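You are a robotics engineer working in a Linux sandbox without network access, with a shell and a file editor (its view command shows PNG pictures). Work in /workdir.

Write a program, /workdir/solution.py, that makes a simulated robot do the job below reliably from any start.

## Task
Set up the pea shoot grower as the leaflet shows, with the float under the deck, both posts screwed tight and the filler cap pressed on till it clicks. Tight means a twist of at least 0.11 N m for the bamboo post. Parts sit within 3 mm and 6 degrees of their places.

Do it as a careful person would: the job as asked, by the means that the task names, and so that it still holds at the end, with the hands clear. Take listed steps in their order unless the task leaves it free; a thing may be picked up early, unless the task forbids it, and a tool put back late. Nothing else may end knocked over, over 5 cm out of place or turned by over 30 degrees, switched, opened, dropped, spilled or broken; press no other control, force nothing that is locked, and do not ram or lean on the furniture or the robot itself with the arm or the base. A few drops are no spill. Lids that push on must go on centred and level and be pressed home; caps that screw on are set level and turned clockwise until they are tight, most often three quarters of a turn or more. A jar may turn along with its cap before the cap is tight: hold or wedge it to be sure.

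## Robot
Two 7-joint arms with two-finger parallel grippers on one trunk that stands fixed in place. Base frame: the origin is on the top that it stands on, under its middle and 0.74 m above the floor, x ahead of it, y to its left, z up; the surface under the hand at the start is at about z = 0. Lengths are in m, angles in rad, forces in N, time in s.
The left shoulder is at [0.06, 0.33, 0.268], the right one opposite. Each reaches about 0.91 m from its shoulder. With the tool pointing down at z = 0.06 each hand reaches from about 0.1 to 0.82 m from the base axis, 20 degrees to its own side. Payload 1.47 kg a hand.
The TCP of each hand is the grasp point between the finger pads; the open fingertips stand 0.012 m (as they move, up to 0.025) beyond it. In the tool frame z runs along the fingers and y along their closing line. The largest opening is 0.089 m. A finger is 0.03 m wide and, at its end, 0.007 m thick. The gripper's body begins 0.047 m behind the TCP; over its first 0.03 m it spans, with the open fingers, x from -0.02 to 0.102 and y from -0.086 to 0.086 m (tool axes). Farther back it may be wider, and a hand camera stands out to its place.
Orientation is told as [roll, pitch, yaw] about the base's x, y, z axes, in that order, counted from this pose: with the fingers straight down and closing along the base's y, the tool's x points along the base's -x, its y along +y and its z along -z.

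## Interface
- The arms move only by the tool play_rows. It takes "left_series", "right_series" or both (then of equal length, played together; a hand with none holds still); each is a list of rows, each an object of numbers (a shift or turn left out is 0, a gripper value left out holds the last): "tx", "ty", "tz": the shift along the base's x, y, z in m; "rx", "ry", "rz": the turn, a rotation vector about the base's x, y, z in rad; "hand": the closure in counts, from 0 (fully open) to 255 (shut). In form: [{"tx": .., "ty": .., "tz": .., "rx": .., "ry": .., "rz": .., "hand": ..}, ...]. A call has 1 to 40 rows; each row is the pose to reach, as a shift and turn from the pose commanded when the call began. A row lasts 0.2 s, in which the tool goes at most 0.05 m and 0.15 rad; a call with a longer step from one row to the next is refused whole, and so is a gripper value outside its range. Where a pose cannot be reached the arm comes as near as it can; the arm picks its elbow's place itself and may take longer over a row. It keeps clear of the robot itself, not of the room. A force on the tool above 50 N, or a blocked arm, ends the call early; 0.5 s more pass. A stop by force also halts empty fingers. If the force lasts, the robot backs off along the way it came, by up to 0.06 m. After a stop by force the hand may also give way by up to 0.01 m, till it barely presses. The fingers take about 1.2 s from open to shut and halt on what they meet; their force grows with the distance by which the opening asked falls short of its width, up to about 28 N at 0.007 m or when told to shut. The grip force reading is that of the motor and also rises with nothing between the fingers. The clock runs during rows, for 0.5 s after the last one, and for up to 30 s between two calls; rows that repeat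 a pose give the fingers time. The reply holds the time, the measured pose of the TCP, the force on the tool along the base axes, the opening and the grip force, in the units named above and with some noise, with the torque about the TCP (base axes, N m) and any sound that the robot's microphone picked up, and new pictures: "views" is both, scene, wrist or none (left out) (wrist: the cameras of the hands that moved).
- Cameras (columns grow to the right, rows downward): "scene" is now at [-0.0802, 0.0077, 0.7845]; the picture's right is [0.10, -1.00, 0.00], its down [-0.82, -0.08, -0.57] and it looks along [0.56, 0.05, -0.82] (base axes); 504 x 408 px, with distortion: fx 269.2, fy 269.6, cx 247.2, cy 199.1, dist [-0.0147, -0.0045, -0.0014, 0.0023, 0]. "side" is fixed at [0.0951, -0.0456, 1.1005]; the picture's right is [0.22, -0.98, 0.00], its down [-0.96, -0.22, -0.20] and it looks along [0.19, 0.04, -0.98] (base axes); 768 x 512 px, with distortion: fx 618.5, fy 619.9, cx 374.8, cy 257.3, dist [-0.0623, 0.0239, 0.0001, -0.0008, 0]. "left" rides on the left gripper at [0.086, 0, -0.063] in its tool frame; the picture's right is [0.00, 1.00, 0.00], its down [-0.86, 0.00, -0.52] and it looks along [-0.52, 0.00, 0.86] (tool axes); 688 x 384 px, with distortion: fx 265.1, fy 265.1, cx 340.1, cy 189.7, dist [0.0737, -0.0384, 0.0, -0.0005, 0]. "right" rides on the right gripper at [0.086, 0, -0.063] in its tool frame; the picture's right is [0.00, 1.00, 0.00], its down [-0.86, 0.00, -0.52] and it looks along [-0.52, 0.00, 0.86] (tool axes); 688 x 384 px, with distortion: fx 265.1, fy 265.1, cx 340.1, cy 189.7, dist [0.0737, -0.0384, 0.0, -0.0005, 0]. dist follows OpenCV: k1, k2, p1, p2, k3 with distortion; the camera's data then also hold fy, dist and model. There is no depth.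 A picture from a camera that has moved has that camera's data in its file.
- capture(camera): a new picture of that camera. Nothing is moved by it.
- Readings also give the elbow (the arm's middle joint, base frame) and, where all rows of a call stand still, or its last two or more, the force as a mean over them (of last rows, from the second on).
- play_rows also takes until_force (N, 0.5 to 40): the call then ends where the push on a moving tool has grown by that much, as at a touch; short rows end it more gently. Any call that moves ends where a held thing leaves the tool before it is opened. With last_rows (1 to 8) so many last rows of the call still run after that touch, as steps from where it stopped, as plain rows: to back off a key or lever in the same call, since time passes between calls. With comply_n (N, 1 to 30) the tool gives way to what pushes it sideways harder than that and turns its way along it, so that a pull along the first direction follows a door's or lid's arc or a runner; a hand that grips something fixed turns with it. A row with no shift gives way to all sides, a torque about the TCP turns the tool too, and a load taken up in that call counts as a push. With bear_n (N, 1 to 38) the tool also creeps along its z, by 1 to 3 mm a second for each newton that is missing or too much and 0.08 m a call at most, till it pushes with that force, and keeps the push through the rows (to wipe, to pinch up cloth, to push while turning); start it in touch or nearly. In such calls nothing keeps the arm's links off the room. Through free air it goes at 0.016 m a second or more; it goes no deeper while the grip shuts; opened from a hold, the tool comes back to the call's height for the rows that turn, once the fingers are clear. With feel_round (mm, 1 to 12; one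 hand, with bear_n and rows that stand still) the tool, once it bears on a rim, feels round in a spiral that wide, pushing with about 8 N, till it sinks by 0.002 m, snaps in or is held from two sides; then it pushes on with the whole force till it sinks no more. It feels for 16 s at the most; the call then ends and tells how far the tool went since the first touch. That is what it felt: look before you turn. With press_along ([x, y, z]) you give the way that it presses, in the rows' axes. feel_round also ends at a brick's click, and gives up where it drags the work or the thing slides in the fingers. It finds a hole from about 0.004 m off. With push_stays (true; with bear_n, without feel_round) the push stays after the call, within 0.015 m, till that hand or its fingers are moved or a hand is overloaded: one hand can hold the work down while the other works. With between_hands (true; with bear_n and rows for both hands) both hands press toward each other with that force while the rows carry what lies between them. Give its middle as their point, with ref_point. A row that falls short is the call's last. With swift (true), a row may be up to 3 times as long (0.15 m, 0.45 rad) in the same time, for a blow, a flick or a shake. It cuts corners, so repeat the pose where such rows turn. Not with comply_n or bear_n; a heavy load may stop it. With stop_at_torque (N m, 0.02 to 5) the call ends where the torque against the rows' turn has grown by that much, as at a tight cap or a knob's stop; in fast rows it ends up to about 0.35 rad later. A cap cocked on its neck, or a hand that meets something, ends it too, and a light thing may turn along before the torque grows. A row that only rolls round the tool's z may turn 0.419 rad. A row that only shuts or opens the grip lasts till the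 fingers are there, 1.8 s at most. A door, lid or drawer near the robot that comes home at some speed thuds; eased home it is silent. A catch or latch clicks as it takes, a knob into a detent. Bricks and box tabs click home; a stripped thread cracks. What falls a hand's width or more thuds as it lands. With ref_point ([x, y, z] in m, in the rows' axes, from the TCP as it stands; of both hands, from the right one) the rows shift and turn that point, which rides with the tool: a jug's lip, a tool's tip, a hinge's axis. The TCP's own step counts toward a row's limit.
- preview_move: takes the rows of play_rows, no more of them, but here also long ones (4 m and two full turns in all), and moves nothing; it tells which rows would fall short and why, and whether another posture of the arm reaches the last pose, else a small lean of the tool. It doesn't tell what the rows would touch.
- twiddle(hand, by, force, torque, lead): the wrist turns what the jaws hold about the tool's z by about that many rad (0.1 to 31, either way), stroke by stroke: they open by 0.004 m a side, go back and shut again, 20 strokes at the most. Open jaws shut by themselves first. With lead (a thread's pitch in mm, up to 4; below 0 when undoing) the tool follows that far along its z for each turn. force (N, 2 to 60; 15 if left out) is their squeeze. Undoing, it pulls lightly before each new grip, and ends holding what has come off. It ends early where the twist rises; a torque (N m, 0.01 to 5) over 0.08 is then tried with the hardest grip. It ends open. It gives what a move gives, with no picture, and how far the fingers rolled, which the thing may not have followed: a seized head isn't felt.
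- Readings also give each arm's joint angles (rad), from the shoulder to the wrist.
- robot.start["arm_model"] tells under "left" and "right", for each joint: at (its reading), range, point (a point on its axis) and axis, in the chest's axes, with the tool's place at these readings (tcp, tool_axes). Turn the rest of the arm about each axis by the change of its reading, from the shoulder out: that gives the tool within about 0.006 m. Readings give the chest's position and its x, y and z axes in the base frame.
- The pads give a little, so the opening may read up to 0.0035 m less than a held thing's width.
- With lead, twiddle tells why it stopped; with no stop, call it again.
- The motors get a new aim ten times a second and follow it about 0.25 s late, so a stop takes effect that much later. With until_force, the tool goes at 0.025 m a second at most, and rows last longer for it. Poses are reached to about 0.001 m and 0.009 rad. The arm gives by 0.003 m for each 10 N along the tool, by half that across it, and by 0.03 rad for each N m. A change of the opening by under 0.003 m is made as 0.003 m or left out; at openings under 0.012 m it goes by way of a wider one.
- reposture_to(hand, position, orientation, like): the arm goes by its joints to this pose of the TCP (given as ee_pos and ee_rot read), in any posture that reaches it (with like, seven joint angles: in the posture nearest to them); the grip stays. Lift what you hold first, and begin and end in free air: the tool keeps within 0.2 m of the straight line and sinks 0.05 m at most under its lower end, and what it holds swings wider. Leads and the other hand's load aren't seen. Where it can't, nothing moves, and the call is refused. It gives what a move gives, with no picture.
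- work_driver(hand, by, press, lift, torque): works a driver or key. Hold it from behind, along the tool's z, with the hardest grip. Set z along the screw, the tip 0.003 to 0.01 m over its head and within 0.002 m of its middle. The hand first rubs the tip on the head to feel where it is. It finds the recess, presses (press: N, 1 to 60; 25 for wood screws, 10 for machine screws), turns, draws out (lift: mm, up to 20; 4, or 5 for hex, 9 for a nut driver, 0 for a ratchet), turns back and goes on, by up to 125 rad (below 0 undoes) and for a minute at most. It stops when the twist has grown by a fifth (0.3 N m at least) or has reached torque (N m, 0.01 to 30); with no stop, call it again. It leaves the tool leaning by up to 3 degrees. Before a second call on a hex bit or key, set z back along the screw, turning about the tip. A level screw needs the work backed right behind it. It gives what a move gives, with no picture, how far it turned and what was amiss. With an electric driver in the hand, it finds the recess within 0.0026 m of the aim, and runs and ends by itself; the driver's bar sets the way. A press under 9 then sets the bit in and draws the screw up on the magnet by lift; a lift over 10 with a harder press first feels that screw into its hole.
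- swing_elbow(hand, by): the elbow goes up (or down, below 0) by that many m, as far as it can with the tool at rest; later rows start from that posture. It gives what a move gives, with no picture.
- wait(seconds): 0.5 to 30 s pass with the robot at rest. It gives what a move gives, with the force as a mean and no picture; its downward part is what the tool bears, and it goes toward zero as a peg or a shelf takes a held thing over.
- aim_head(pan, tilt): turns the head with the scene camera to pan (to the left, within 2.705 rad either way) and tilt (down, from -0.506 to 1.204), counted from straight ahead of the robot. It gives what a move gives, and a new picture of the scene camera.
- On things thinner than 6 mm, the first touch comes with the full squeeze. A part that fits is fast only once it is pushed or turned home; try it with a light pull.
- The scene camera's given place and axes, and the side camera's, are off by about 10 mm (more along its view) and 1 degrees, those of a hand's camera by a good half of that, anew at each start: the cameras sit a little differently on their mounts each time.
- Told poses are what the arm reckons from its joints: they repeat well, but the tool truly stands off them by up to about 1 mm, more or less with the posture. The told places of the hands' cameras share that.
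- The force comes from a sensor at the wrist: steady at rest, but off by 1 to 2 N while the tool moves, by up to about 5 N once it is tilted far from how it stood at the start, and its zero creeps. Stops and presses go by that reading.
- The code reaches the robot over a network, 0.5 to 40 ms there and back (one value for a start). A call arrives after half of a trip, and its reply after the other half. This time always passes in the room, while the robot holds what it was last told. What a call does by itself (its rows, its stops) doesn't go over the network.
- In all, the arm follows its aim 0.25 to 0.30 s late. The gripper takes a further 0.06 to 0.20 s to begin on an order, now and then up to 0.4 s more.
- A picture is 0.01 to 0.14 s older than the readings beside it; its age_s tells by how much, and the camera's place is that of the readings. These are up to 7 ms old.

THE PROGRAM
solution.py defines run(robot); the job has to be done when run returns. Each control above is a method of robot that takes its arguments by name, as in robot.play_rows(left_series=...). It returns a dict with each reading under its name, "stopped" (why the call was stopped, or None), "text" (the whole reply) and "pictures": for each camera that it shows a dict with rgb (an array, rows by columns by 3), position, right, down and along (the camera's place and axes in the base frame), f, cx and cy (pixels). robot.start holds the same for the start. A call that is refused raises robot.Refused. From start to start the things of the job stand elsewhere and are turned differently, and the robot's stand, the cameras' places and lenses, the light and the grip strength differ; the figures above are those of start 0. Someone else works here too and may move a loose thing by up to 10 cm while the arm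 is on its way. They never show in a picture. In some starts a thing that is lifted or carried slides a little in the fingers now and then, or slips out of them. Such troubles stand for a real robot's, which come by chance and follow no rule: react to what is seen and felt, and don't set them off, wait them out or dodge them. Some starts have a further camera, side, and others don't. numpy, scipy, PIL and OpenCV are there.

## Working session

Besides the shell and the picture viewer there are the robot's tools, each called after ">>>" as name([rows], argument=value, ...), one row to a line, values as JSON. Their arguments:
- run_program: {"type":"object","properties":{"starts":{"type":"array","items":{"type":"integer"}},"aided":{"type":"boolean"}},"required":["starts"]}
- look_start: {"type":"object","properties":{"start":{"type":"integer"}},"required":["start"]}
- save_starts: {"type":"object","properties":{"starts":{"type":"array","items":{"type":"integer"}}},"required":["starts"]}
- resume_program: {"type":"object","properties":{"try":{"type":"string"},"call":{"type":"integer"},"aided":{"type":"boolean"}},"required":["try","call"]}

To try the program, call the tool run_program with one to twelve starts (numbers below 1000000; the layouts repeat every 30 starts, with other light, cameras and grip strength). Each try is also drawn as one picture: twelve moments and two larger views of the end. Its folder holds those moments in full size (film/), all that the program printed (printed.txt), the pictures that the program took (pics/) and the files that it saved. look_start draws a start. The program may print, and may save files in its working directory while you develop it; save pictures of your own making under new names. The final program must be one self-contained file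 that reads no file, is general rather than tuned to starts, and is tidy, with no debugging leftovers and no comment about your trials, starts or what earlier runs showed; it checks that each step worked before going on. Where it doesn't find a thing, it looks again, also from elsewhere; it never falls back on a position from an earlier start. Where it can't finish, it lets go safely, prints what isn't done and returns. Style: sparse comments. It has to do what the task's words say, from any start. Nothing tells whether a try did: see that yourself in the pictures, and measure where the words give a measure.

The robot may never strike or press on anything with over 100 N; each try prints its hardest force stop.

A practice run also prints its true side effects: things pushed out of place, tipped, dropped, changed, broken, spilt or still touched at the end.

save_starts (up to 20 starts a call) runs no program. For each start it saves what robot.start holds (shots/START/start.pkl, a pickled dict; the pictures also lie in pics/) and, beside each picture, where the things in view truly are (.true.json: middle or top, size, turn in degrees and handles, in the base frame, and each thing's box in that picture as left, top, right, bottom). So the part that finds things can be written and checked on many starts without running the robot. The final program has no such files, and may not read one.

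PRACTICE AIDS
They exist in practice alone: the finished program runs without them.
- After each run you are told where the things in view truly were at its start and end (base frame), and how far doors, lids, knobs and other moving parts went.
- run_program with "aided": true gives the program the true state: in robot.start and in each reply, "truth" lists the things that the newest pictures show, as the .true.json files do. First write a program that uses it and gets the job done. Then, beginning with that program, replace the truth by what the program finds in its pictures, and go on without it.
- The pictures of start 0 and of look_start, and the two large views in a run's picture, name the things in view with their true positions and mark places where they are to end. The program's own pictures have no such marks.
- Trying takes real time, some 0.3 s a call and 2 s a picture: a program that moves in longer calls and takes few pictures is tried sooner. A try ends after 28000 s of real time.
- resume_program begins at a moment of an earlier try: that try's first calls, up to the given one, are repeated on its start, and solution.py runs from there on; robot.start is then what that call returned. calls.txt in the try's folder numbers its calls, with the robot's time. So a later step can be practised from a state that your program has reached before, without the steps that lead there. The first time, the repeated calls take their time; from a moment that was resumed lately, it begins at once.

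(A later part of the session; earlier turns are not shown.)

```bash
cd /workdir; cat src/60_job.py
```

```text
class Step:
    """A part and its seat on the part of an earlier step.

    Heights above the seat (mm): hover, at which it is carried there; touch, at which it first bears;
    rim, which the fingertips cannot pass."""

    def __init__(self, part, on, seat, hover, touch=0.0, rim=-np.inf):
        self.part, self.on, self.seat = part, on, frame(np.array(seat) * MM)
        self.hover, self.touch, self.rim = hover * MM, touch * MM, rim * MM
        self.home = on.home @ self.seat if on else self.seat

    def fall(self, grasp):
        """How far above the seat the part has to be let go."""
        return max(self.rim - tips(grasp, HOLDS[self.part].width), 0.0)


BASE = Step(TROUGH, None, (0, 0, 0), 0)
LID = Step(DECK, BASE, (0, 0, 65), 35)
POTS = [Step(POT, LID, (*xy, -40.3), 53) for xy in POT_SEATS]
STEPS = ([Step(FLOAT, BASE, (*STEM, 8), 31), LID, Step(CAP, LID, (*NECK, 11.3), 22, touch=1.5)]
         + [Step(POST, BASE, (*xy, 72), 26, touch=4.2) for xy in STUDS] + POTS
         + [Step(SEEDLING, pot, (0, 0, 3.8), 62, rim=54) for pot in POTS]
         + [Step(DOME, pot, (0, 0, 44.3), 42) for pot in POTS] + [Step(RAIL, BASE, (0, STUDS[0][1], 188), 26)])

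PARK = (0.36, 0.40, 0.33, 0.6)
OVER_MIDDLE = [(0.34, 0.02, 0.28, 0.0, -0.4), (0.38, 0.0, 0.30, 2.6, -0.3)]
OVER_TRAY = [(0.40, 0.33, 0.28, 2.9), (0.33, 0.33, 0.28, 1.57, -0.4)]
BESIDE_TRAY = [(0.36, 0.44, 0.30, 0.6, -0.3), (0.34, 0.20, 0.30, 1.2, -0.4)]
AT_LEAFLET = [(0.44, 0.12, 0.28, 0.1, 0, 0.2), (0.44, -0.06, 0.21, -0.2), (0.44, -0.03, 0.21, 0.4, 0, 0.45), (0.46, -0.04, 0.26, 0.9, 0, 0.1),
              (0.47, 0.0, 0.22, 1.57, 0, 0.5), (0.46, 0.1, 0.28, 2.2, 0, 0.6), (0.46, 0.03, 0.22, 2.7, 0, 0.8)]
KIT = {"left": (DECK, RAIL, FLOAT, CAP, POST), "right": (POT, SEEDLING, DOME)}
HEIGHTS = {DECK: (0.020, 0.003), RAIL: (0.012, 0.003)}
SEATED_GAP = 0.0028


class Job:
    def __init__(self, robot):
        self.robot = robot
        self.arms = [Arm(robot, "left"), Arm(robot, "right")]
        self.arm, self.load, self.inspector = self.arms[1], None, None
        self.loose, self.fitted, self.tried, self.board = [], {}, [], np.zeros((0, 3))

    def things(self, without=None):
        return [t for t in list(self.fitted.values()) + self.loose if t is not without]

    def cloud(self, without=None):
        return np.vstack([self.board] + [apply(t.pose, t.part.cloud) for t in self.things(without)])

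    def seat(self, step):
        return self.fitted[step.on].pose @ step.seat

    def target(self, step):
        """The seat, drawn a little toward its place on the trough so that the parts' play does not add up."""
        seat = self.seat(step)
        off = (self.fitted[BASE].pose @ step.home - seat)[:2, 3]
        return moved(seat, *unit(off) * min(np.linalg.norm(off) / 2, 0.0007) * (step.part is not CAP))

    def way(self, goal, opening=0.0):
        solids = [apply(self.load.held, s) for s in self.load.part.bulk] if self.load else []
        return route(self.arm, goal, self.cloud(self.load), max(self.arm.opening, opening), solids)

    def visit(self, goal, opening=OPEN):
        return self.arm.look(*self.way(goal, opening), opening=opening)

    def overview(self, viewpoints):
        return [self.visit(self.arm.viewpoint(*p)) for p in viewpoints]

    def park(self):
        self.arm.move(*self.way(self.arm.viewpoint(*PARK)))
        self.arm.raise_elbow()

    def use(self, arm):
        if arm is not self.arm:
            self.park()
            self.arm = arm

    def prepare(self):
        """Calibrates each hand's camera and finds the leaflet, the trough and the parts."""
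        for arm in self.arms:
            arm.unwind()
        self.arms[0].move(self.arms[0].viewpoint(*PARK))
        for arm in self.arms[::-1]:
            self.use(arm)
            views = [arm.look(arm.viewpoint(*p)) for p in OVER_MIDDLE[:1] + AT_LEAFLET + OVER_TRAY]
            arm.mount, doubt, marks = solve_mount(views)
            print('MOUNT', arm.side, arm.mount * 1000, doubt * 1000, len(marks))  #D
            if doubt > 0.002:
                raise Failed("the hand's camera could not be calibrated")
            self.board = max(self.board, leaning_board(marks), key=len)
            arm.wood = wood_tone(views[:1] + views[-2:])
            for view in views:
                view.wood = arm.wood
            self.level(self.find_trough(views[:1]))
            for view in views:
                view.remount(arm.mount)
            self.survey(views[-2:], KIT[arm.side])

    def find_trough(self, views):
        """Searches for the trough, also from other places. Returns the views that show it."""
        for viewpoints in ((), OVER_MIDDLE, BESIDE_TRAY):
            views = self.overview(viewpoints) or views
            for T in search(TROUGH, views, standing(TROUGH, 0), (0.12, 0.55, -0.3, 0.35)):
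                self.fitted.setdefault(BASE, Thing(TROUGH, T))
                self.shift(BASE, moved(T, z=-T[2, 3]))
                return views
        raise Failed("the trough was not found")

    def level(self, views):
        """Corrects the camera's place along the fingers so that the trough stands on the table."""
        T, share = best_fit(TROUGH, around(self.fitted[BASE].pose, 0.005), views, [0.003, 0.003, 0.002, 0, 0, 0.02])
        print('  level', show(T), 'share %.2f' % share)  #D
        if share > 0.8:
            self.arm.mount[:3] += CAMERA[2, :3] * np.clip(T[2, 3], -0.003, 0.003) / -views[0].tool[2, 2]

    def survey(self, views, kit):
        """Finds the loose parts of these kinds on the present arm's side."""
        area = (0.1, 0.6, *sorted((-0.05 * self.arm.sign, 0.68 * self.arm.sign)))
        for part in kit:
            count = sum(step.part is part and step not in self.fitted for step in STEPS)
            known, self.loose = [t for t in self.loose if t.part is part], [t for t in self.loose if t.part is not part]
            if count:
                rests = [T for z in HEIGHTS.get(part, (0.004,)) for T in standing(part, z)]
                clear = [view.without(t for t in self.things() if not t.part.round or t not in self.loose) for view in views]
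                found = [Thing(part, T) for T in search(part, clear, rests, area, count)]
                self.loose += (found + [t for t in known if all(gap(t.pose, f.pose) > 0.02 for f in found)])[:count]
        print('  loose', *['\n    %s %s' % (t.part.name, show(t.pose)) for t in self.loose if t.part in kit])  #D

    def shift(self, step, pose):
        """Moves a fitted part, and all that rests on it, to where it was seen."""
        change = pose @ inverse(self.fitted[step].pose)
        self.fitted[step].pose = pose
        for other, thing in self.fitted.items():
            if other.on is step:
                self.shift(other, change @ thing.pose)

    def uncovered(self, view, step):
        """The view without the fitted parts that may cover this one."""
        return view.without(t for s, t in self.fitted.items() if s not in (step, step.on) and t.part not in (TROUGH, DECK, FLOAT))

    def track(self, step, view, slack):
        """Updates the places of a fitted part and of those under it. Tells how well the best of them was seen."""
        seen = self.track(step.on, view, slack) if step.on else 0.0
        thing = self.fitted[step]
        start = thing.pose if step.on else moved(thing.pose, z=-thing.pose[2, 3])
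        starts = around(start, 0.005) if slack > 0.003 and not step.on else [start]
        T, share = best_fit(thing.look, starts, [self.uncovered(view, step)],
                            [slack, slack, 0 if step.on else MM / 2, 0, 0, 0 if thing.part.round else 6 * slack], (4 + 1000 * slack, 3, 2, 2))
        print('  track', thing.part.name, show(inverse(self.seat(step)) @ T if step.on else T), 'share %.2f' % share, 'moved %.1f' % (gap(T, thing.pose) * 1000))  #D
        if share > 0.5 and gap(T, thing.pose) < max(3 * slack, 0.003):
            self.shift(step, T)
        return max(share, seen)

    def inspect(self):
        """Looks straight down on the trough and updates its place."""
        for _ in range(3):
            trough = self.fitted[BASE].pose
            body, cloud, poses = Body(finger_solids(OPEN) + palm_solids(OPEN)), self.cloud(), []
            for k, height in product((1, 3), (0.27, 0.3, 0.33, 0.36)):
                R = tool_axes(heading(trough) + k * np.pi / 2, -0.5)
                T = frame(trough[:3, 3] + UP * height - R @ CAMERA[:3, 3], R)
                poses.append((strain(self.arm, T) + 10 * height + 9 * (body.clearance(T, cloud) < 0.016), T))
            poses = [T for _, T in sorted(poses, key=lambda p: p[0])]
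            view = self.visit(next((T for T in poses if self.arm.reaches(T)), poses[0]))
            if self.track(LID if LID in self.fitted else BASE, view, 0.004) > 0.65:
                self.inspector = self.arm
                return view
            self.find_trough([view])
        raise Failed("the trough was not found")

    def plan(self, step, thing):
        """Picks the arm, and the tool's poses for taking the thing and for letting it go."""
        hold = HOLDS[thing.part]
        for arm in sorted(self.arms, key=lambda a: np.linalg.norm(thing.pose[:2, 3] - a.shoulder)):
            self.use(arm)
            if self.inspector is not arm:
                self.inspect()
            plans, cloud = [], self.cloud(thing)
            for turn, lean in product(hold.turns, (0, 0.15, -0.15, 0.3, -0.3, 0.45)):
                grasp = hold.grasp(turn, lean)
                seat = moved(self.seat(step), z=step.fall(grasp))
                picks = ranked_poses(arm, thing.part, thing.pose, grasp, hold.wide, cloud, self.tried)
                places = ranked_poses(arm, thing.part, seat, grasp, hold.loose, cloud) if picks else []
                odd = 2 * abs(lean) + 3 * abs(np.sin(turn - hold.turns[0]))
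                plans += [(a + b + odd + 0.04 * abs(arm.twist(A) - arm.twist(B)), A, B) for (a, A), (b, B) in product(picks[:6], places[:6])]
            plans.sort(key=lambda p: p[0])
            for cost, A, B in plans[::1 + len(plans) // 15]:
                print('  plan %.2f' % cost, arm.side, show(A @ frame(R=DOWN)), show(B @ frame(R=DOWN)))  #D
                if arm.reaches(moved(A, z=0.06), A, moved(B, z=step.hover), B):
                    self.tried.append(A)
                    return A, B
        raise Failed("no way to take it")

    def over(self, thing, tool):
        """The tool raised until its fingertips are clear of the thing."""
        top = apply(thing.pose, thing.part.corners)[:, 2].max()
        return moved(tool, z=np.round(top + 0.022 - tips(tool, HOLDS[thing.part].width), 3))

    def reach_down(self, tool):
        """Brings the open fingers straight down to the pose, feeling for what is in the way."""
        arm, above = self.arm, self.arm.snapped(tool)
        arm.move(moved(above, z=arm.pose[2, 3] - above[2, 3] - 0.012))
        arm.move(arm.snapped(tool), stride=0.004, until_force=4)
        if np.linalg.norm(arm.pose[:3, 3] - tool[:3, 3]) > 0.003:
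            raise Failed("the fingers did not get there")

    def take(self, thing, tool):
        arm, part, hold = self.arm, thing.part, HOLDS[thing.part]
        grasp = inverse(thing.pose) @ tool
        view = self.visit(self.over(thing, tool), hold.wide)
        turn = 0 if part.round else 0.02
        starts = [nudged(thing.pose, np.r_[UP * rise, thing.pose[:3, 1] * pitch], thing.pose[:3, 3])
                  for rise, pitch in product((0, -0.004, 0.004), (0, -0.035, 0.035))]
        T, share = best_fit(part, around(thing.pose, 0.003) if part.round else starts, [view], [0.003, 0.003, 0.001, turn, turn, turn], WIDE)
        print('  close look', show(T), 'share %.2f colour %.2f moved %.1f' % (share, colour_score(part, T, [view]), gap(T, thing.pose) * 1000))  #D
        if share < 0.5 or gap(T, thing.pose) > 0.008:
            self.loose.remove(thing)
            raise Failed("it is no longer where it was seen")
        thing.pose = thing.home = T
        self.reach_down(T @ grasp)
        arm.grip(hold.soft)
        if not arm.holds(hold):
            raise Failed("the fingers did not close on it")
        thing.taken, thing.held = arm.pose, inverse(arm.pose) @ T
        thing.held[1, 3] -= apply(thing.held, hold.point)[1]
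        self.load, arm.heard = thing, ""

    def find_load(self, view):
        """The held part's pose in the picture, if it is seen: it may have slid or swung between the pads."""
        part, closing = self.load.part, view.tool[:3, 1]
        T, axes = view.tool @ self.load.held, np.c_[np.cross(closing, UP), closing, UP]
        pivot = apply(T, HOLDS[part].point + UP * 0.008)
        pitches, yaws = (0,) if part.round else (0, -0.08, 0.08), (0, -0.06, 0.06, -0.12, 0.12) if part is DECK else (0,)
        starts = [nudged(T, np.r_[-UP * slide, closing * pitch + UP * yaw], pivot) for slide, yaw, pitch in product((0, 0.005), yaws, pitches)]
        slack = [0.0004, 0.0004, MM, 0.01, 0.01 if part.round else 0.03, 0.01 * (not part.round)]
        pose, share = best_fit(part, starts, [view], slack, WIDE, pivot, axes, enough=0.45 if part.round else 0.88)
        if part is DOME:
            starts = [nudged(pose, np.r_[0, 0, 0, axes[:, 0] * roll], pivot) for roll in (0, -0.04, 0.04, -0.08, 0.08)]
            pose = best_fit(GLASS, starts, [view], [0, 0, 0, 0.02, 0.02, 0], (4, 3, 2, 2), pivot, axes)[0]
        print('  in hand', ((apply(pose @ inverse(T), pivot) - pivot) @ axes * 1000).round(1), np.degrees(turn_between(T, pose) @ axes).round(1), 'share %.2f' % share)  #D
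        return pose if share > (0.2 if part is SEEDLING else 0.33) and self.arm.holds(HOLDS[part]) else None

    def aim(self, seat):
        """The tool pose that has the held part at the seat."""
        part, held = self.load.part, self.load.held
        off, period = wrap(heading(self.arm.pose @ held) - heading(seat)), 2 * np.pi / part.ways
        tool = seat @ flat(0, 0, 0, off if part.round else np.round(off / period) * period) @ inverse(held)
        return self.arm.snapped(tool, held[:3, 3])

    def ease_down(self, tool):
        """Lowers the held part until it bears. A soft part goes without the stop by force, which can tighten the grip."""
        self.arm.move(tool, stride=0.0015, **({} if HOLDS[self.load.part].soft else {"until_force": 3.5}))

    def lower(self, seat, past):
        """Lowers the held part until it bears, giving way to where an edge pushes it. Tells its height over the seat."""
        arm, free = self.arm, self.arm.reading("contact_force")
        for _ in range(4):
            tool = self.aim(seat)
            arm.move(moved(tool, z=np.round(arm.pose[2, 3] - tool[2, 3], 3) + MM))
            self.ease_down(moved(self.aim(seat), z=-past))
            print('  lowered to', show(inverse(seat) @ arm.pose @ self.load.held))  #D
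            height, push = (arm.pose @ self.load.held)[2, 3] - seat[2, 3], (arm.reading("contact_force") - free)[:2]
            if height < SEATED_GAP or np.linalg.norm(push) < 0.6:
                break
            seat = moved(seat, *unit(push) * 0.0012)
        return height

    def lies_flat(self, seat):
        """Whether both ends of a long part have come down: it can pivot in the fingers when one end catches."""
        pose, slab = self.find_load(self.arm.look()), self.load.part.solids[0]
        if pose is not None: print('  highest %.1f' % ((apply(pose, slab[slab[:, 2] == 0])[:, 2].max() - seat[2, 3]) * 1000))  #D
        return pose is None or apply(pose, slab[slab[:, 2] == 0])[:, 2].max() < seat[2, 3] + 0.0045

    def hover(self, step, view):
        """Lines the held part up over its seat, by the hand's camera."""
        arm, long = self.arm, not step.part.round
        for _ in range(4):
            pose = self.find_load(view)
            if pose is None:
                raise Failed("it is not in the fingers as it should be")
            self.load.pose, self.load.held = pose, inverse(view.tool) @ pose
            if self.track(step.on, view.without([self.load]), MM / 3 if long else MM) < 0.3 and not long:
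                raise Failed("its seat is not to be seen")
            tool = self.aim(moved(self.target(step), z=step.hover))
            if np.linalg.norm((tool - arm.pose)[:3, 3]) < 0.005 and np.linalg.norm(turn_between(tool, arm.pose)) < 0.04:
                return
            view = arm.look(tool)
        raise Failed("it cannot be lined up")

    def bring(self, step, tool):
        arm = self.arm
        view = arm.look(*self.way(moved(tool, z=step.hover - step.fall(inverse(self.load.held)))), stride=0.03)
        for offset in around(frame(), 0.0016):
            self.hover(step, view)
            fall, above = step.fall(inverse(self.load.held)), arm.pose
            seat = moved(self.target(step) @ offset, z=fall + step.touch)
            height = self.lower(seat, 0 if fall else 0.005)
            if -0.004 < height < SEATED_GAP and (step.part.round or self.lies_flat(seat)):
                return
            view = arm.look(moved(arm.pose, z=above[2, 3] - arm.pose[2, 3]), stride=0.01)
        raise Failed("it does not go onto its seat")

    def back_off(self, thing):
        return self.arm.look(moved(self.over(thing, self.arm.pose), z=0.015), stride=0.015)

    def release(self):
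        """Opens the fingers and looks from above the part."""
        thing, self.load = self.load, None
        thing.pose = self.arm.pose @ thing.held
        hold = HOLDS[thing.part]
        if hold.soft:
            self.arm.grip(hold.width + MM)
        self.arm.grip(hold.loose)
        return self.back_off(thing)

    def stand_over(self, step, grasp, opening):
        """Brings the handier arm upright over a fitted part. Returns the tool pose of that grasp on it."""
        def tool(arm):
            p = self.seat(step)[:3, 3] + UP * step.touch
            return flat(*p, arm.azimuth(p) + np.pi + 1.3) @ grasp

        for arm in sorted(self.arms, key=lambda a: strain(a, tool(a)) + (a is not self.arm)):
            self.use(arm)
            above = self.over(self.fitted[step], tool(arm))
            if arm.reaches(*self.way(above), tool(arm)):
                self.track(step.on, self.visit(above, opening), 0.002)
                return tool(arm)
        raise Failed("it is out of reach")

    def press(self, step):
        """Presses the cap with the shut fingertips until it clicks."""
        if "snap" not in self.arm.heard:
            tool = self.stand_over(step, frame(UP * (CAP.height + fingertip(0) + 0.002), DOWN), HOLDS[CAP].loose)
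            self.arm.grip(0)
            self.reach_down(tool)
        arm = self.arm
        for force in (16, 27, 38, 38):
            if "snap" not in arm.heard:
                arm.play([{}] * 10, bear_n=force, press_along=[0, 0, -1])
        view = arm.look(moved(arm.pose, z=0.035), stride=0.01, opening=HOLDS[CAP].wide)
        if "snap" not in arm.heard:
            raise Failed("it did not click")
        return view

    def screw(self, step):
        """Turns the post until the twist rises; one that binds early is taken off its thread again."""
        hold = HOLDS[POST]
        self.reach_down(self.stand_over(step, hold.grasp(0, 0), hold.wide))
        arm, post = self.arm, self.fitted[step]
        reply = arm.read(self.robot.twiddle(hand=arm.side, by=28.8, force=30, torque=0.17, lead=1.25))
        post.turned += reply["fingers rolled"]
        tight = "torque" in (reply["stopped"] or "")
        if tight and post.turned < 10:
            arm.read(self.robot.twiddle(hand=arm.side, by=-post.turned - 2, force=30, lead=-1.25))
            arm.grip(hold.loose)
            post.turned, tight = 0.0, False
        view = self.back_off(post)
        if not tight:
            raise Failed("it did not tighten")
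        return view

    def sits(self, step, view, lift):
        """Whether the picture shows the part on its seat."""
        thing = self.fitted[step]
        self.track(step.on, view, 0.002)
        seat = moved(self.seat(step), z=lift)
        seat = seat @ flat(0, 0, 0, np.pi * (thing.part.ways == 2 and seat[:3, 0] @ thing.pose[:3, 0] < 0))
        T, share = fit(thing.look, seat, [self.uncovered(view, step)], [0.002, 0.002, 0, 0, 0, 0.01 * (not thing.part.round)])
        print('  CHECK flat', show(inverse(seat) @ T), 'share %.2f colour %.2f' % (share, colour_score(thing.look, T, [self.uncovered(view, step)])))  #D
        thing.pose = T if share > 0.5 and gap(T, seat) < 0.003 else seat
        return share > 0.35 and gap(T, seat) < 0.004

    def confirm(self, step, view, lift=0.0):
        if not self.sits(step, view or self.inspect(), lift) and not self.sits(step, self.inspect(), lift):
            del self.fitted[step]
            raise Failed("it is not seen on its seat")

    def install(self, step):
        if step not in self.fitted:
            thing = min((t for t in self.loose if t.part is step.part), key=lambda t: abs(t.pose[1, 3]), default=None)
            if thing is None:
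                raise Failed("it is not among the parts seen")
            pick, place = self.plan(step, thing)
            self.take(thing, pick)
            self.bring(step, place)
            view = self.release()
            self.loose.remove(thing)
            self.fitted[step], thing.look = thing, SEATED.get(step.part, step.part)
            self.confirm(step, None if step.part in (FLOAT, DECK) else view, step.touch)
        if step.part is CAP:
            self.confirm(step, self.press(step))
        if step.part is POST:
            self.confirm(step, self.screw(step))
        if step.part is POST or step is STEPS[-2]:
            self.inspector = None

    def let_go(self):
        """Takes a part that is still held back to where it stood, and lifts the hand clear."""
        arm, thing = self.arm, self.load
        if thing and arm.holds(HOLDS[thing.part]):
            arm.move(*self.way(moved(thing.taken, z=0.025)), stride=0.03)
            self.ease_down(moved(thing.taken, z=-MM))
            self.release()
            thing.pose = thing.home
            return
        if thing:
            self.loose.remove(thing)
        self.load = None
        if arm.reading("gripper_force") > 0.5 and arm.opening > 0.003:
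            arm.grip(arm.opening + 0.008)
        if arm.pose[2, 3] < 0.25:
            arm.move(moved(arm.pose, z=0.05), stride=0.015)

    def look_again(self, step):
        """Looks for the loose parts anew: over the part's own tray, and from elsewhere if it is not there."""
        kit = next(kit for kit in KIT.values() if step.part in kit)
        for arm, viewpoints in product(sorted(self.arms, key=lambda a: KIT[a.side] != kit), (OVER_TRAY, BESIDE_TRAY)):
            self.use(arm)
            self.survey(self.overview(viewpoints), kit)
            if any(t.part is step.part for t in self.loose):
                return
        raise Failed("it was not found")

    def work(self, step):
        self.tried = []
        for attempt in range(6):
            try:
                if attempt:
                    self.let_go()
                    self.inspector = None
                    if step not in self.fitted:
                        self.look_again(step)
                return self.install(step)
            except (Failed, self.robot.Refused) as trouble:
                print(f"{step.part.name}: {trouble}")
                builtins.print(f"t{self.arm.reply['t']:.0f} {step.part.name}: {trouble}"[:70])  #D
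        raise Failed(f"gave up on the {step.part.name}")


def run(robot):
    job, todo = Job(robot), list(STEPS)
    try:
        job.prepare()
        while todo:
            print('==', todo[0].part.name)  #D
            dump(job)  #D
            job.work(todo[0])
            todo.pop(0)
        job.inspect()  #D
    except (Failed, robot.Refused) as trouble:
        print(f"Stopped: {trouble}. Not done: {', '.join(step.part.name for step in todo)}.")
        say(f"Stopped: {trouble}. Not done: {len(todo)}")  #D
    for clear in (job.let_go, job.park):
        try:
            clear()
        except (Failed, robot.Refused) as trouble:
            print(f"The hand is not clear: {trouble}")
```

```bash
cd /workdir; cat src/10_geometry.py src/20_parts.py src/40_arm.py src/50_plan.py
```

```text
"""Assembles the pea shoot grower in the order of its leaflet."""
from copy import copy
from itertools import combinations, product

import cv2
import numpy as np
from scipy.optimize import least_squares
from scipy.spatial import ConvexHull
from scipy.spatial.transform import Rotation, Slerp

MM = 0.001
UP = np.array([0.0, 0.0, 1.0])
DOWN = np.diag([-1.0, 1.0, -1.0])


def frame(p=(0, 0, 0), R=None):
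    T = np.eye(4)
    T[:3, 3] = p
    if R is not None:
        T[:3, :3] = R
    return T


def spin(vector):
    return Rotation.from_rotvec(vector).as_matrix()


def flat(x, y, z=0.0, yaw=0.0):
    return frame((x, y, z), spin(UP * yaw))


def moved(T, x=0.0, y=0.0, z=0.0):
    return frame((x, y, z)) @ T


def apply(T, points):
    return np.asarray(points, float) @ T[:3, :3].T + T[:3, 3]


def inverse(T):
    return frame(-T[:3, :3].T @ T[:3, 3], T[:3, :3].T)


def wrap(angle):
    return (angle + np.pi) % (2 * np.pi) - np.pi


def unit(v):
    return v / (np.linalg.norm(v, axis=-1, keepdims=True) + 1e-12)


def heading(T):
    return np.arctan2(T[1, 0] - T[0, 1], T[0, 0] + T[1, 1])


def tilt(T):
    return np.arccos(np.clip(T[2, 2], -1, 1))


def gap(A, B):
    return np.linalg.norm(A[:2, 3] - B[:2, 3])


def swing(a, b):
    """The least rotation that takes direction a to direction b."""
    axis = np.cross(a, b)
    return spin(unit(axis) * np.arctan2(np.linalg.norm(axis), np.dot(a, b)))


def tool_axes(yaw, lean=0.0):
    """Fingers down and the camera facing yaw; lean tips the wrist toward the camera's side."""
    return spin(UP * yaw) @ spin([0, -lean, 0]) @ DOWN


def fingertip(opening):
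    return np.interp(opening / MM, [0, 14, 30, 47, 68, 89], [24, 24.7, 24.3, 22.6, 18.5, 12]) * MM


def tips(tool, opening):
    """The height of the fingertips' lowest corner."""
    return apply(tool, [[x, 0, fingertip(opening)] for x in (-0.015, 0.015)])[:, 2].min()


def box(x0, x1, y0, y1, z0, z1):
    return np.array([(x, y, z) for x in (x0, x1) for y in (y0, y1) for z in (z0, z1)]) * MM


def ring(r, z, x=0.0, y=0.0, n=48):
    a = np.arange(n) * 2 * np.pi / n
    return np.c_[x + r * np.cos(a), y + r * np.sin(a), np.full(n, z)] * MM


def lathe(*profile, x=0.0, y=0.0):
    return np.vstack([ring(r, z, x, y) for r, z in profile])


class Part:
    """A part's shape as convex solids and upright holes (mm), and its looks.

    colour: log R/G, log G/B and log brightness of the first solid against the table's wood.
    hue: the direction in log RGB in which the part exceeds what is around it.
    ways: in how many turns about its axis it is the same.
    faint: the solids that show no clear outline; glass: further ones that hide nothing.
    mouths: holes that have more of the hue than their edge has."""

    def __init__(self, name, solids, colour, spread, hue, ways=24, holes=(), mouths=(), faint=(), glass=(), lowest=-1):
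        self.name, self.solids, self.faint, self.lowest, self.ways = name, solids, faint, lowest, ways
        self.holes, self.mouths = list(holes), list(mouths)
        self.colour, self.spread, self.hue = np.array(colour), np.array(spread), np.array(hue, float)
        self.bulk = solids + list(glass)
        self.corners = np.vstack(self.bulk)
        self.height = self.corners[:, 2].max()
        self.round = ways > 2
        self.cloud = thinned(np.vstack([edge_points(s) for s in self.bulk]))
        self.inner, self.outer = probe_points(self)


def edge_points(solid):
    hull = ConvexHull(solid)
    points = []
    for i, (face, others) in enumerate(zip(hull.simplices, hull.neighbors)):
        for k in np.flatnonzero((others > i) & (hull.equations[others, :3] @ hull.equations[i, :3] < 0.9999)):
            a, b = solid[np.delete(face, k)]
            points.append(np.linspace(a, b, 2 + int(np.linalg.norm(a - b) / 0.004)))
    return np.vstack(points)


def thinned(points, cell=0.004):
    return points[np.unique(np.round(points / cell), axis=0, return_index=True)[1]]


def probe_points(part):
    """Points that should show the part's colour, and points beside it that should not."""
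    inner, outer = [], []
    for solid in part.solids if part.lowest > 0 else part.solids[:1]:
        middle, half = (solid.max(0) + solid.min(0)) / 2, np.ptp(solid, axis=0) / 2
        points = edge_points(solid)
        points = points[points[:, 2] >= (part.lowest * MM if part.round else solid[:, 2].max())] - middle
        points = points[np.random.default_rng(0).integers(len(points), size=20 if inner else 50)]
        inner.append(middle + points * np.maximum(0.2, 1 - np.array([3, 3, 2 * part.round]) * MM / half))
        outer.append(middle + points * (1 + np.array([6, 6, 0]) * MM / half))
    for x, y, r, _, top in part.holes:
        inner.append(ring(r + 4, top, x, y, int(r / 3) + 1))
        outer.append(ring(max(r - 6, 0), top, x, y, int(r / 3) + 1))
    return np.vstack(inner), np.vstack(outer)


POT_SEATS = [(x, 14.0) for x in (-77.5, 0.0, 77.5)]
STUDS = [(x, 72.0) for x in (-100.0, 100.0)]
STEM, NECK = (38.8, -32.0), (-38.8, -30.5)

TROUGH = Part("trough", [box(-127.7, 127.7, -57.7, 57.7, 0, 70), box(85, 114.7, 53, 87.7, 0, 69), box(-114.7, -85, 53, 87.7, 0, 69)],
              (-0.40, -0.28, 0.0), (0.1, 0.12, 0.7), (-1, 1, 0), ways=1, lowest=60)
TROUGH.cloud = np.vstack([TROUGH.cloud, edge_points(box(-122, 122, -52, 52, 60, 70))] + [ring(4, 85, x, y, 6) for x, y in STUDS])
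DECK = Part("deck", [box(-120.8, 120.8, -50.8, 50.8, 0, 4), lathe((11, 4), (11, 22), x=NECK[0], y=NECK[1])],
            (-0.13, -0.25, 0.35), (0.1, 0.12, 0.45), (1, 0.5, 0), ways=1, faint=(1,),
            holes=[(x, y, 23.3, 0, 4) for x, y in POT_SEATS] + [(*STEM, 5.5, 0, 4), (*NECK, 8.6, 22, 22)])
RAIL = Part("rail", [box(-115.8, 115.8, -11.8, 11.8, 0, 12)], (0.07, 0.14, 0.0), (0.1, 0.15, 0.6), (1, 0, -0.5), ways=2,
            holes=[(x, 0, 5.4, 12, 12) for x, _ in STUDS])
FLOAT = Part("float", [lathe((2.5, 24), (2.5, 78), (1, 82)), lathe((11.8, 0), (11.8, 22.5))],
             (0.62, -0.26, -0.6), (0.3, 0.22, 0.6), (1, -0.4, -0.3))
CAP = Part("filler cap", [lathe((15.1, 0), (15.1, 15))], (-0.53, -0.75, -0.2), (0.15, 0.14, 0.6), (-1, 0, 1))
POST = Part("post", [lathe((10.9, 0), (10.9, 114)), lathe((4.5, 114), (4.5, 128), (2.5, 132))],
            (0.09, 0.16, -0.45), (0.1, 0.15, 0.6), (1, 0, -1))
POT = Part("pot", [lathe((16.6, 0), (22.2, 45)), lathe((26.9, 45), (26.9, 54.8), (25.7, 56))],
           (-0.15, -0.31, -1.85), (0.16, 0.2, 0.75), (-0.3, -0.3, -0.4), mouths=[(0, 0, 21.75, 56, 56)])
SEEDLING = Part("seedling", [lathe((12, 0), (18, 46), (16, 50)), lathe((3, 50), (14, 68), (8, 75))],
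                (-0.01, -0.17, -0.78), (0.12, 0.16, 0.5), (1, -1, 0), faint=(1,))
DOME = Part("dome", [lathe((7, 64), (8.8, 76), (7.3, 77))], (-0.57, 0.47, -0.3), (0.14, 0.25, 0.5), (0, 1, -1),
            glass=[lathe((30.5, 0), (30.5, 45), (21.5, 64))])
GLASS = Part("dome", [lathe((30.3, 1.3), (30.5, 45))], DOME.colour, DOME.spread, (-1, 0, 2.5))

SEATED = {DECK: Part("deck", DECK.solids, DECK.colour, DECK.spread, DECK.hue, ways=1, faint=(0, 1), holes=DECK.holes),
          POT: Part("pot", POT.solids[1:], POT.colour, POT.spread, POT.hue, mouths=POT.mouths),
          SEEDLING: Part("seedling", [lathe((17.5, 46), (16, 50)), lathe((2, 50), (12, 68), (6, 75))],
                         SEEDLING.colour, SEEDLING.spread, (1, -0.2, -0.2), faint=(1,))}


OPEN = 0.0888
GRID = np.r_[[MM] * 3, [np.radians(0.5)] * 3]
ROW_KEYS = ("tx", "ty", "tz", "rx", "ry", "rz")


class Failed(Exception):
    pass


def posed(numbers):
    return frame(numbers[:3], Rotation.from_euler("xyz", numbers[3:]).as_matrix() @ DOWN)


def facing(T):
    return heading(T[:3, :3] @ DOWN)


def turn_between(A, B):
    return Rotation.from_matrix(B[:3, :3] @ A[:3, :3].T).as_rotvec()


class Arm:
    def __init__(self, robot, side):
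        self.robot, self.side = robot, side
        self.sign = 1 if side == "left" else -1
        self.shoulder = np.array([0.06, 0.33 * self.sign])
        self.mount, self.bias, self.wood, self.heard = np.zeros(6), np.zeros(6), None, ""
        self.read(robot.start)

    def read(self, reply):
        self.reply = reply
        self.told = np.r_[self.reading("ee_pos"), self.reading("ee_rot")]
        self.opening = float(self.reading("width"))
        self.heard += str(reply.get("heard") or "")
        return reply

    def reading(self, name):
        return np.array(self.reply[f"{self.side}_{name}"], float)

    @property
    def pose(self):
        return nudged(posed(self.told), self.bias, self.told[:3])

    def azimuth(self, p):
        return np.arctan2(p[1] - self.shoulder[1], p[0] - self.shoulder[0])

    def twist(self, T):
        """About the last joint's angle: zero when the camera faces the arm's own shoulder."""
        return wrap(facing(T) - self.azimuth(T[:3, 3]) - np.pi)

    def between(self, A, B, stride):
        """Poses along the line from A to B, turning the way that the wrist's range allows."""
        t = np.linspace(0, 1, 101)[:, None]
        p = A[:3, 3] + t * (B[:3, 3] - A[:3, 3])
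        twists = self.twist(A), self.twist(B)
        yaw = self.azimuth(p.T)[:, None] + np.pi + twists[0] + t * (twists[1] - twists[0])
        leans = [Rotation.from_matrix(spin(-UP * facing(T)) @ T[:3, :3] @ DOWN).as_rotvec() for T in (A, B)]
        turns = Rotation.from_rotvec(yaw * UP) * Rotation.from_rotvec(leans[0] + t * (leans[1] - leans[0]))
        steps = np.maximum(np.linalg.norm(np.diff(p, axis=0), axis=1) / stride, (turns[1:] * turns[:-1].inv()).magnitude() / 0.12)
        run = np.r_[0, np.cumsum(steps + 1e-9)]
        at = np.interp(np.linspace(0, run[-1], int(np.ceil(run[-1] - 1e-3)) + 1)[1:-1], run, t[:, 0])
        return [frame(A[:3, 3] + s * (B[:3, 3] - A[:3, 3]), R @ DOWN) for s, R in zip(at, Slerp(t[:, 0], turns)(np.r_[at, 1]).as_matrix())] + [B]

    def rows(self, poses):
        here, turn, rows = self.pose, np.zeros(3), []
        for T in poses:
            short = turn_between(here, T)
            turn = min(short, short - 2 * np.pi * unit(short), key=lambda r: np.linalg.norm(r - turn))
            rows.append(dict(zip(ROW_KEYS, map(float, np.r_[T[:3, 3] - here[:3, 3], turn]))))
        return rows

    def play(self, rows, **options):
        """Tells whether the tool met the force asked for; any other stop is a failure."""
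        stopped = self.read(self.robot.play_rows(**{self.side + "_series": rows}, **options))["stopped"]
        if stopped and "as was asked" not in stopped:
            raise Failed(stopped)
        return bool(stopped)

    def follow(self, poses, opening=None, views=None, **options):
        while poses:
            turned = np.cumsum([np.linalg.norm(turn_between(A, B)) for A, B in zip([self.pose] + poses, poses)])
            n = min(40, np.searchsorted(turned, 2.8))
            rows, poses = self.rows(poses[:n]), poses[n:]
            if opening is not None:
                rows[0]["hand"] = self.counts(opening)
            if self.play(rows, **({"views": views} if views and not poses else {}), **options):
                return True
            if poses:
                poses = self.between(self.pose, poses[0], 0.04) + poses[1:]
        return False

    def move(self, *targets, stride=0.04, hold=0, **options):
        """Goes through the targets. Tells whether a touch ended the move."""
        poses = []
        for A, B in zip((self.pose,) + targets, targets):
            poses += self.between(A, B, stride) + [B]
        return self.follow(poses[:-1] + [poses[-1]] * hold, **options)

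    def snapped(self, T, point=np.zeros(3)):
        """The pose that the motors can hold and that best puts the tool's point where T has it."""
        T = nudged(T, -self.bias, T[:3, 3])
        angles = wrap(Rotation.from_matrix(T[:3, :3] @ DOWN).as_euler("xyz") - self.told[3:])
        S = posed(np.r_[0, 0, 0, self.told[3:] + np.round(angles / GRID[3:]) * GRID[3:]])
        S[:3, 3] = self.told[:3] + np.round((apply(T, point) - apply(S, point) - self.told[:3]) / MM) * MM
        return nudged(S, self.bias, S[:3, 3])

    def reaches(self, *targets):
        poses = []
        for A, B in zip((self.pose,) + targets, targets):
            poses += self.between(A, B, 0.04)[::-5][::-1]
        reply = self.robot.preview_move(**{self.side + "_series": self.rows(poses[-40:])})
        if 'every row' not in reply['text']: print('  preview', reply['text'][:300])  #D
        return not any("fall short" in key and value for key, value in reply.items())

    @staticmethod
    def counts(opening):
        return int(np.clip(round((OPEN - opening) / OPEN * 255), 0, 255))

    def grip(self, opening):
        self.play([{"hand": self.counts(opening)}, {}])

    def holds(self, hold):
        return abs(self.opening - hold.width) < 0.004 and self.reading("gripper_force") > 0.5

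    def look(self, *targets, **options):
        """Moves, comes to rest and takes a picture with the hand's camera."""
        self.move(*(targets or [self.pose]), hold=2, views="wrist", **options)
        pictures = self.reply.get("pictures") or {}
        picture = pictures.get(self.side) or self.robot.capture(camera=self.side)["pictures"][self.side]
        view = View(picture, self.mount, self.opening)
        view.wood = self.wood
        self.bias = np.r_[view.tool[:3, 3] - self.told[:3], turn_between(posed(self.told), view.tool)]
        keep_view(self, picture)  #D
        return view

    def unwind(self):
        """Brings the arm into its plain posture, elbow up, over its own side of the table."""
        joints = self.reading("joint angles")
        if abs(self.sign * joints[6] - self.twist(self.pose)) > 2 or abs(self.twist(self.pose)) > 2.9 or abs(self.told[1]) > 0.55:
            self.read(self.robot.reposture_to(hand=self.side, position=[0.36, 0.36 * self.sign, 0.33], orientation=[0, 0, 0.6 * self.sign],
                                              like=[0, -0.4, 0, 2.1, 0, 1.4, -2.5]))

    def raise_elbow(self):
        """Takes an elbow that has drifted sideways out of the other arm's way."""
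        if abs(np.sin(self.reading("joint angles")[2])) > 0.4:
            self.read(self.robot.swing_elbow(hand=self.side, by=0.2))

    def viewpoint(self, x, y, z, yaw, lean=0.0, ahead=0.0):
        """A pose given for the left arm, mirrored for the right; ahead swings the fingers forward."""
        return frame((x, y * self.sign, z), spin([0, -ahead, 0]) @ tool_axes(yaw * self.sign, lean))


class Thing:
    def __init__(self, part, pose):
        self.part, self.look, self.pose, self.turned = part, part, pose, 0.0


class Body:
    """Convex solids that ride with the tool."""

    def __init__(self, solids):
        planes = [np.unique(np.round(ConvexHull(s).equations, 5), axis=0) for s in solids]
        self.planes, self.first = np.vstack(planes), np.cumsum([0] + [len(p) for p in planes[:-1]])
        self.corners = np.vstack(solids)
        self.low, self.high = self.corners.min(0) - 0.03, self.corners.max(0) + 0.03

    def clearance(self, T, cloud, floor=0.0):
        q = apply(inverse(T), cloud)
        q = q[((q > self.low) & (q < self.high)).all(1)]
        nearest = np.maximum.reduceat(q @ self.planes[:, :3].T + self.planes[:, 3], self.first, axis=1).min(initial=0.03)
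        return min(nearest, apply(T, self.corners)[:, 2].min() - floor)


def palm_solids(opening):
    w = opening / MM / 2
    return [box(-10, 10, -w - 47, w + 47, -75, -42), np.r_[box(-24, 28, -52, 52, -46, -45), box(-38, 38, -55, 55, -145, -95)],
            box(-56, -30, -17, 17, -122, -78), box(20, 110, -20, 20, -105, -50), box(-52, 52, -52, 52, -330, -145)]


class Hold:
    """How a part is gripped (mm): the point that the fingertips reach, its width there, the opening asked on a soft one."""

    def __init__(self, point, width, soft=0.0, turns=(0.0,)):
        self.point, self.width, self.soft, self.turns = np.array(point) * MM, width * MM, soft * MM, turns
        self.wide, self.loose = self.width + 0.014, self.width + 0.008

    def grasp(self, turn, lean):
        """The tool's pose in the part's frame."""
        R = tool_axes(turn, lean)
        pads = self.point + UP * (0.008 * np.cos(lean) + (0 if self.soft else self.dip(lean)))
        return frame(pads - R[:, 2] * (fingertip(self.width) - 0.008), R)

    @staticmethod
    def dip(lean):
        """How much lower the fingertips' corners reach when the tool leans."""
        return min(0.016 * abs(np.sin(lean)), 0.005)


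BALANCED = np.arctan2(-NECK[1], -NECK[0]) + np.pi / 2
HOLDS = {FLOAT: Hold((0, 0, 58), 5), CAP: Hold((0, 0, 6), 31), POST: Hold((0, 0, 90), 22), POT: Hold((0, 0, 47), 54),
         SEEDLING: Hold((0, 0, 40), 36, soft=31.3), DOME: Hold((0, 0, 68), 17.5), RAIL: Hold((-20, 0, 1.5), 24),
         DECK: Hold((*NECK, 8.5), 22, turns=[BALANCED + half + off for half in (0, np.pi) for off in (0, -0.4, 0.4)])}


def strain(arm, T):
    """How awkward a tool pose is for the arm; infinite where it is out of reach."""
    wrist = T[:3, 3] - 0.27 * T[:3, 2] - np.r_[arm.shoulder, 0.268]
    near, twist = np.linalg.norm(wrist[:2]), abs(arm.twist(T))
    if near < 0.185 or np.linalg.norm(wrist) > 0.71 or twist > 2.85:
        return np.inf
    return max(0.215 - near, 0) * 30 + max(twist - 2.3, 0) * 2 + 0.03 * twist


def ranked_poses(arm, part, pose, grasp, opening, cloud, tried=()):
    """The tool poses that hold the part at pose in that grasp, with their costs, best first."""
    fingers, palm = Body(finger_solids(opening)), Body(palm_solids(opening))
    cloud = cloud[np.linalg.norm(cloud[:, :2] - pose[:2, 3], axis=1) < 0.3]
    ranked = []
    for k in range(part.ways):
        T = pose @ flat(0, 0, 0, 2 * np.pi * k / part.ways) @ grasp
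        cost = strain(arm, T) + sum(gap(T, other) < 0.02 and np.linalg.norm(turn_between(T, other)) < 0.6 for other in tried)
        if cost < np.inf:
            close, wide = fingers.clearance(T, cloud, -0.004), palm.clearance(T, cloud, 0.012)
            if close > 0.0005 and wide > 0.003:
                ranked.append((cost + 2 * max(1 - close / 0.006, 0) + 2 * max(1 - wide / 0.02, 0), T))
    return sorted(ranked, key=lambda r: r[0])


def route(arm, goal, cloud, opening, load=()):
    """Waypoints up, across and down to goal, crossing at the least height that is clear."""
    here = arm.pose
    body = Body(finger_solids(opening) + palm_solids(opening) + list(load))
    for height in np.arange(min(here[2, 3], goal[2, 3]), 0.42, 0.015):
        A, B = (moved(T, z=max(height - T[2, 3], 0)) for T in (here, goal))
        if all(body.clearance(T, cloud, 0.015) > 0.016 for T in [A] + arm.between(A, B, 0.02)):
            break
    return [T for T, other in ((A, here), (B, goal)) if T[2, 3] > other[2, 3] + MM] + [goal]
```

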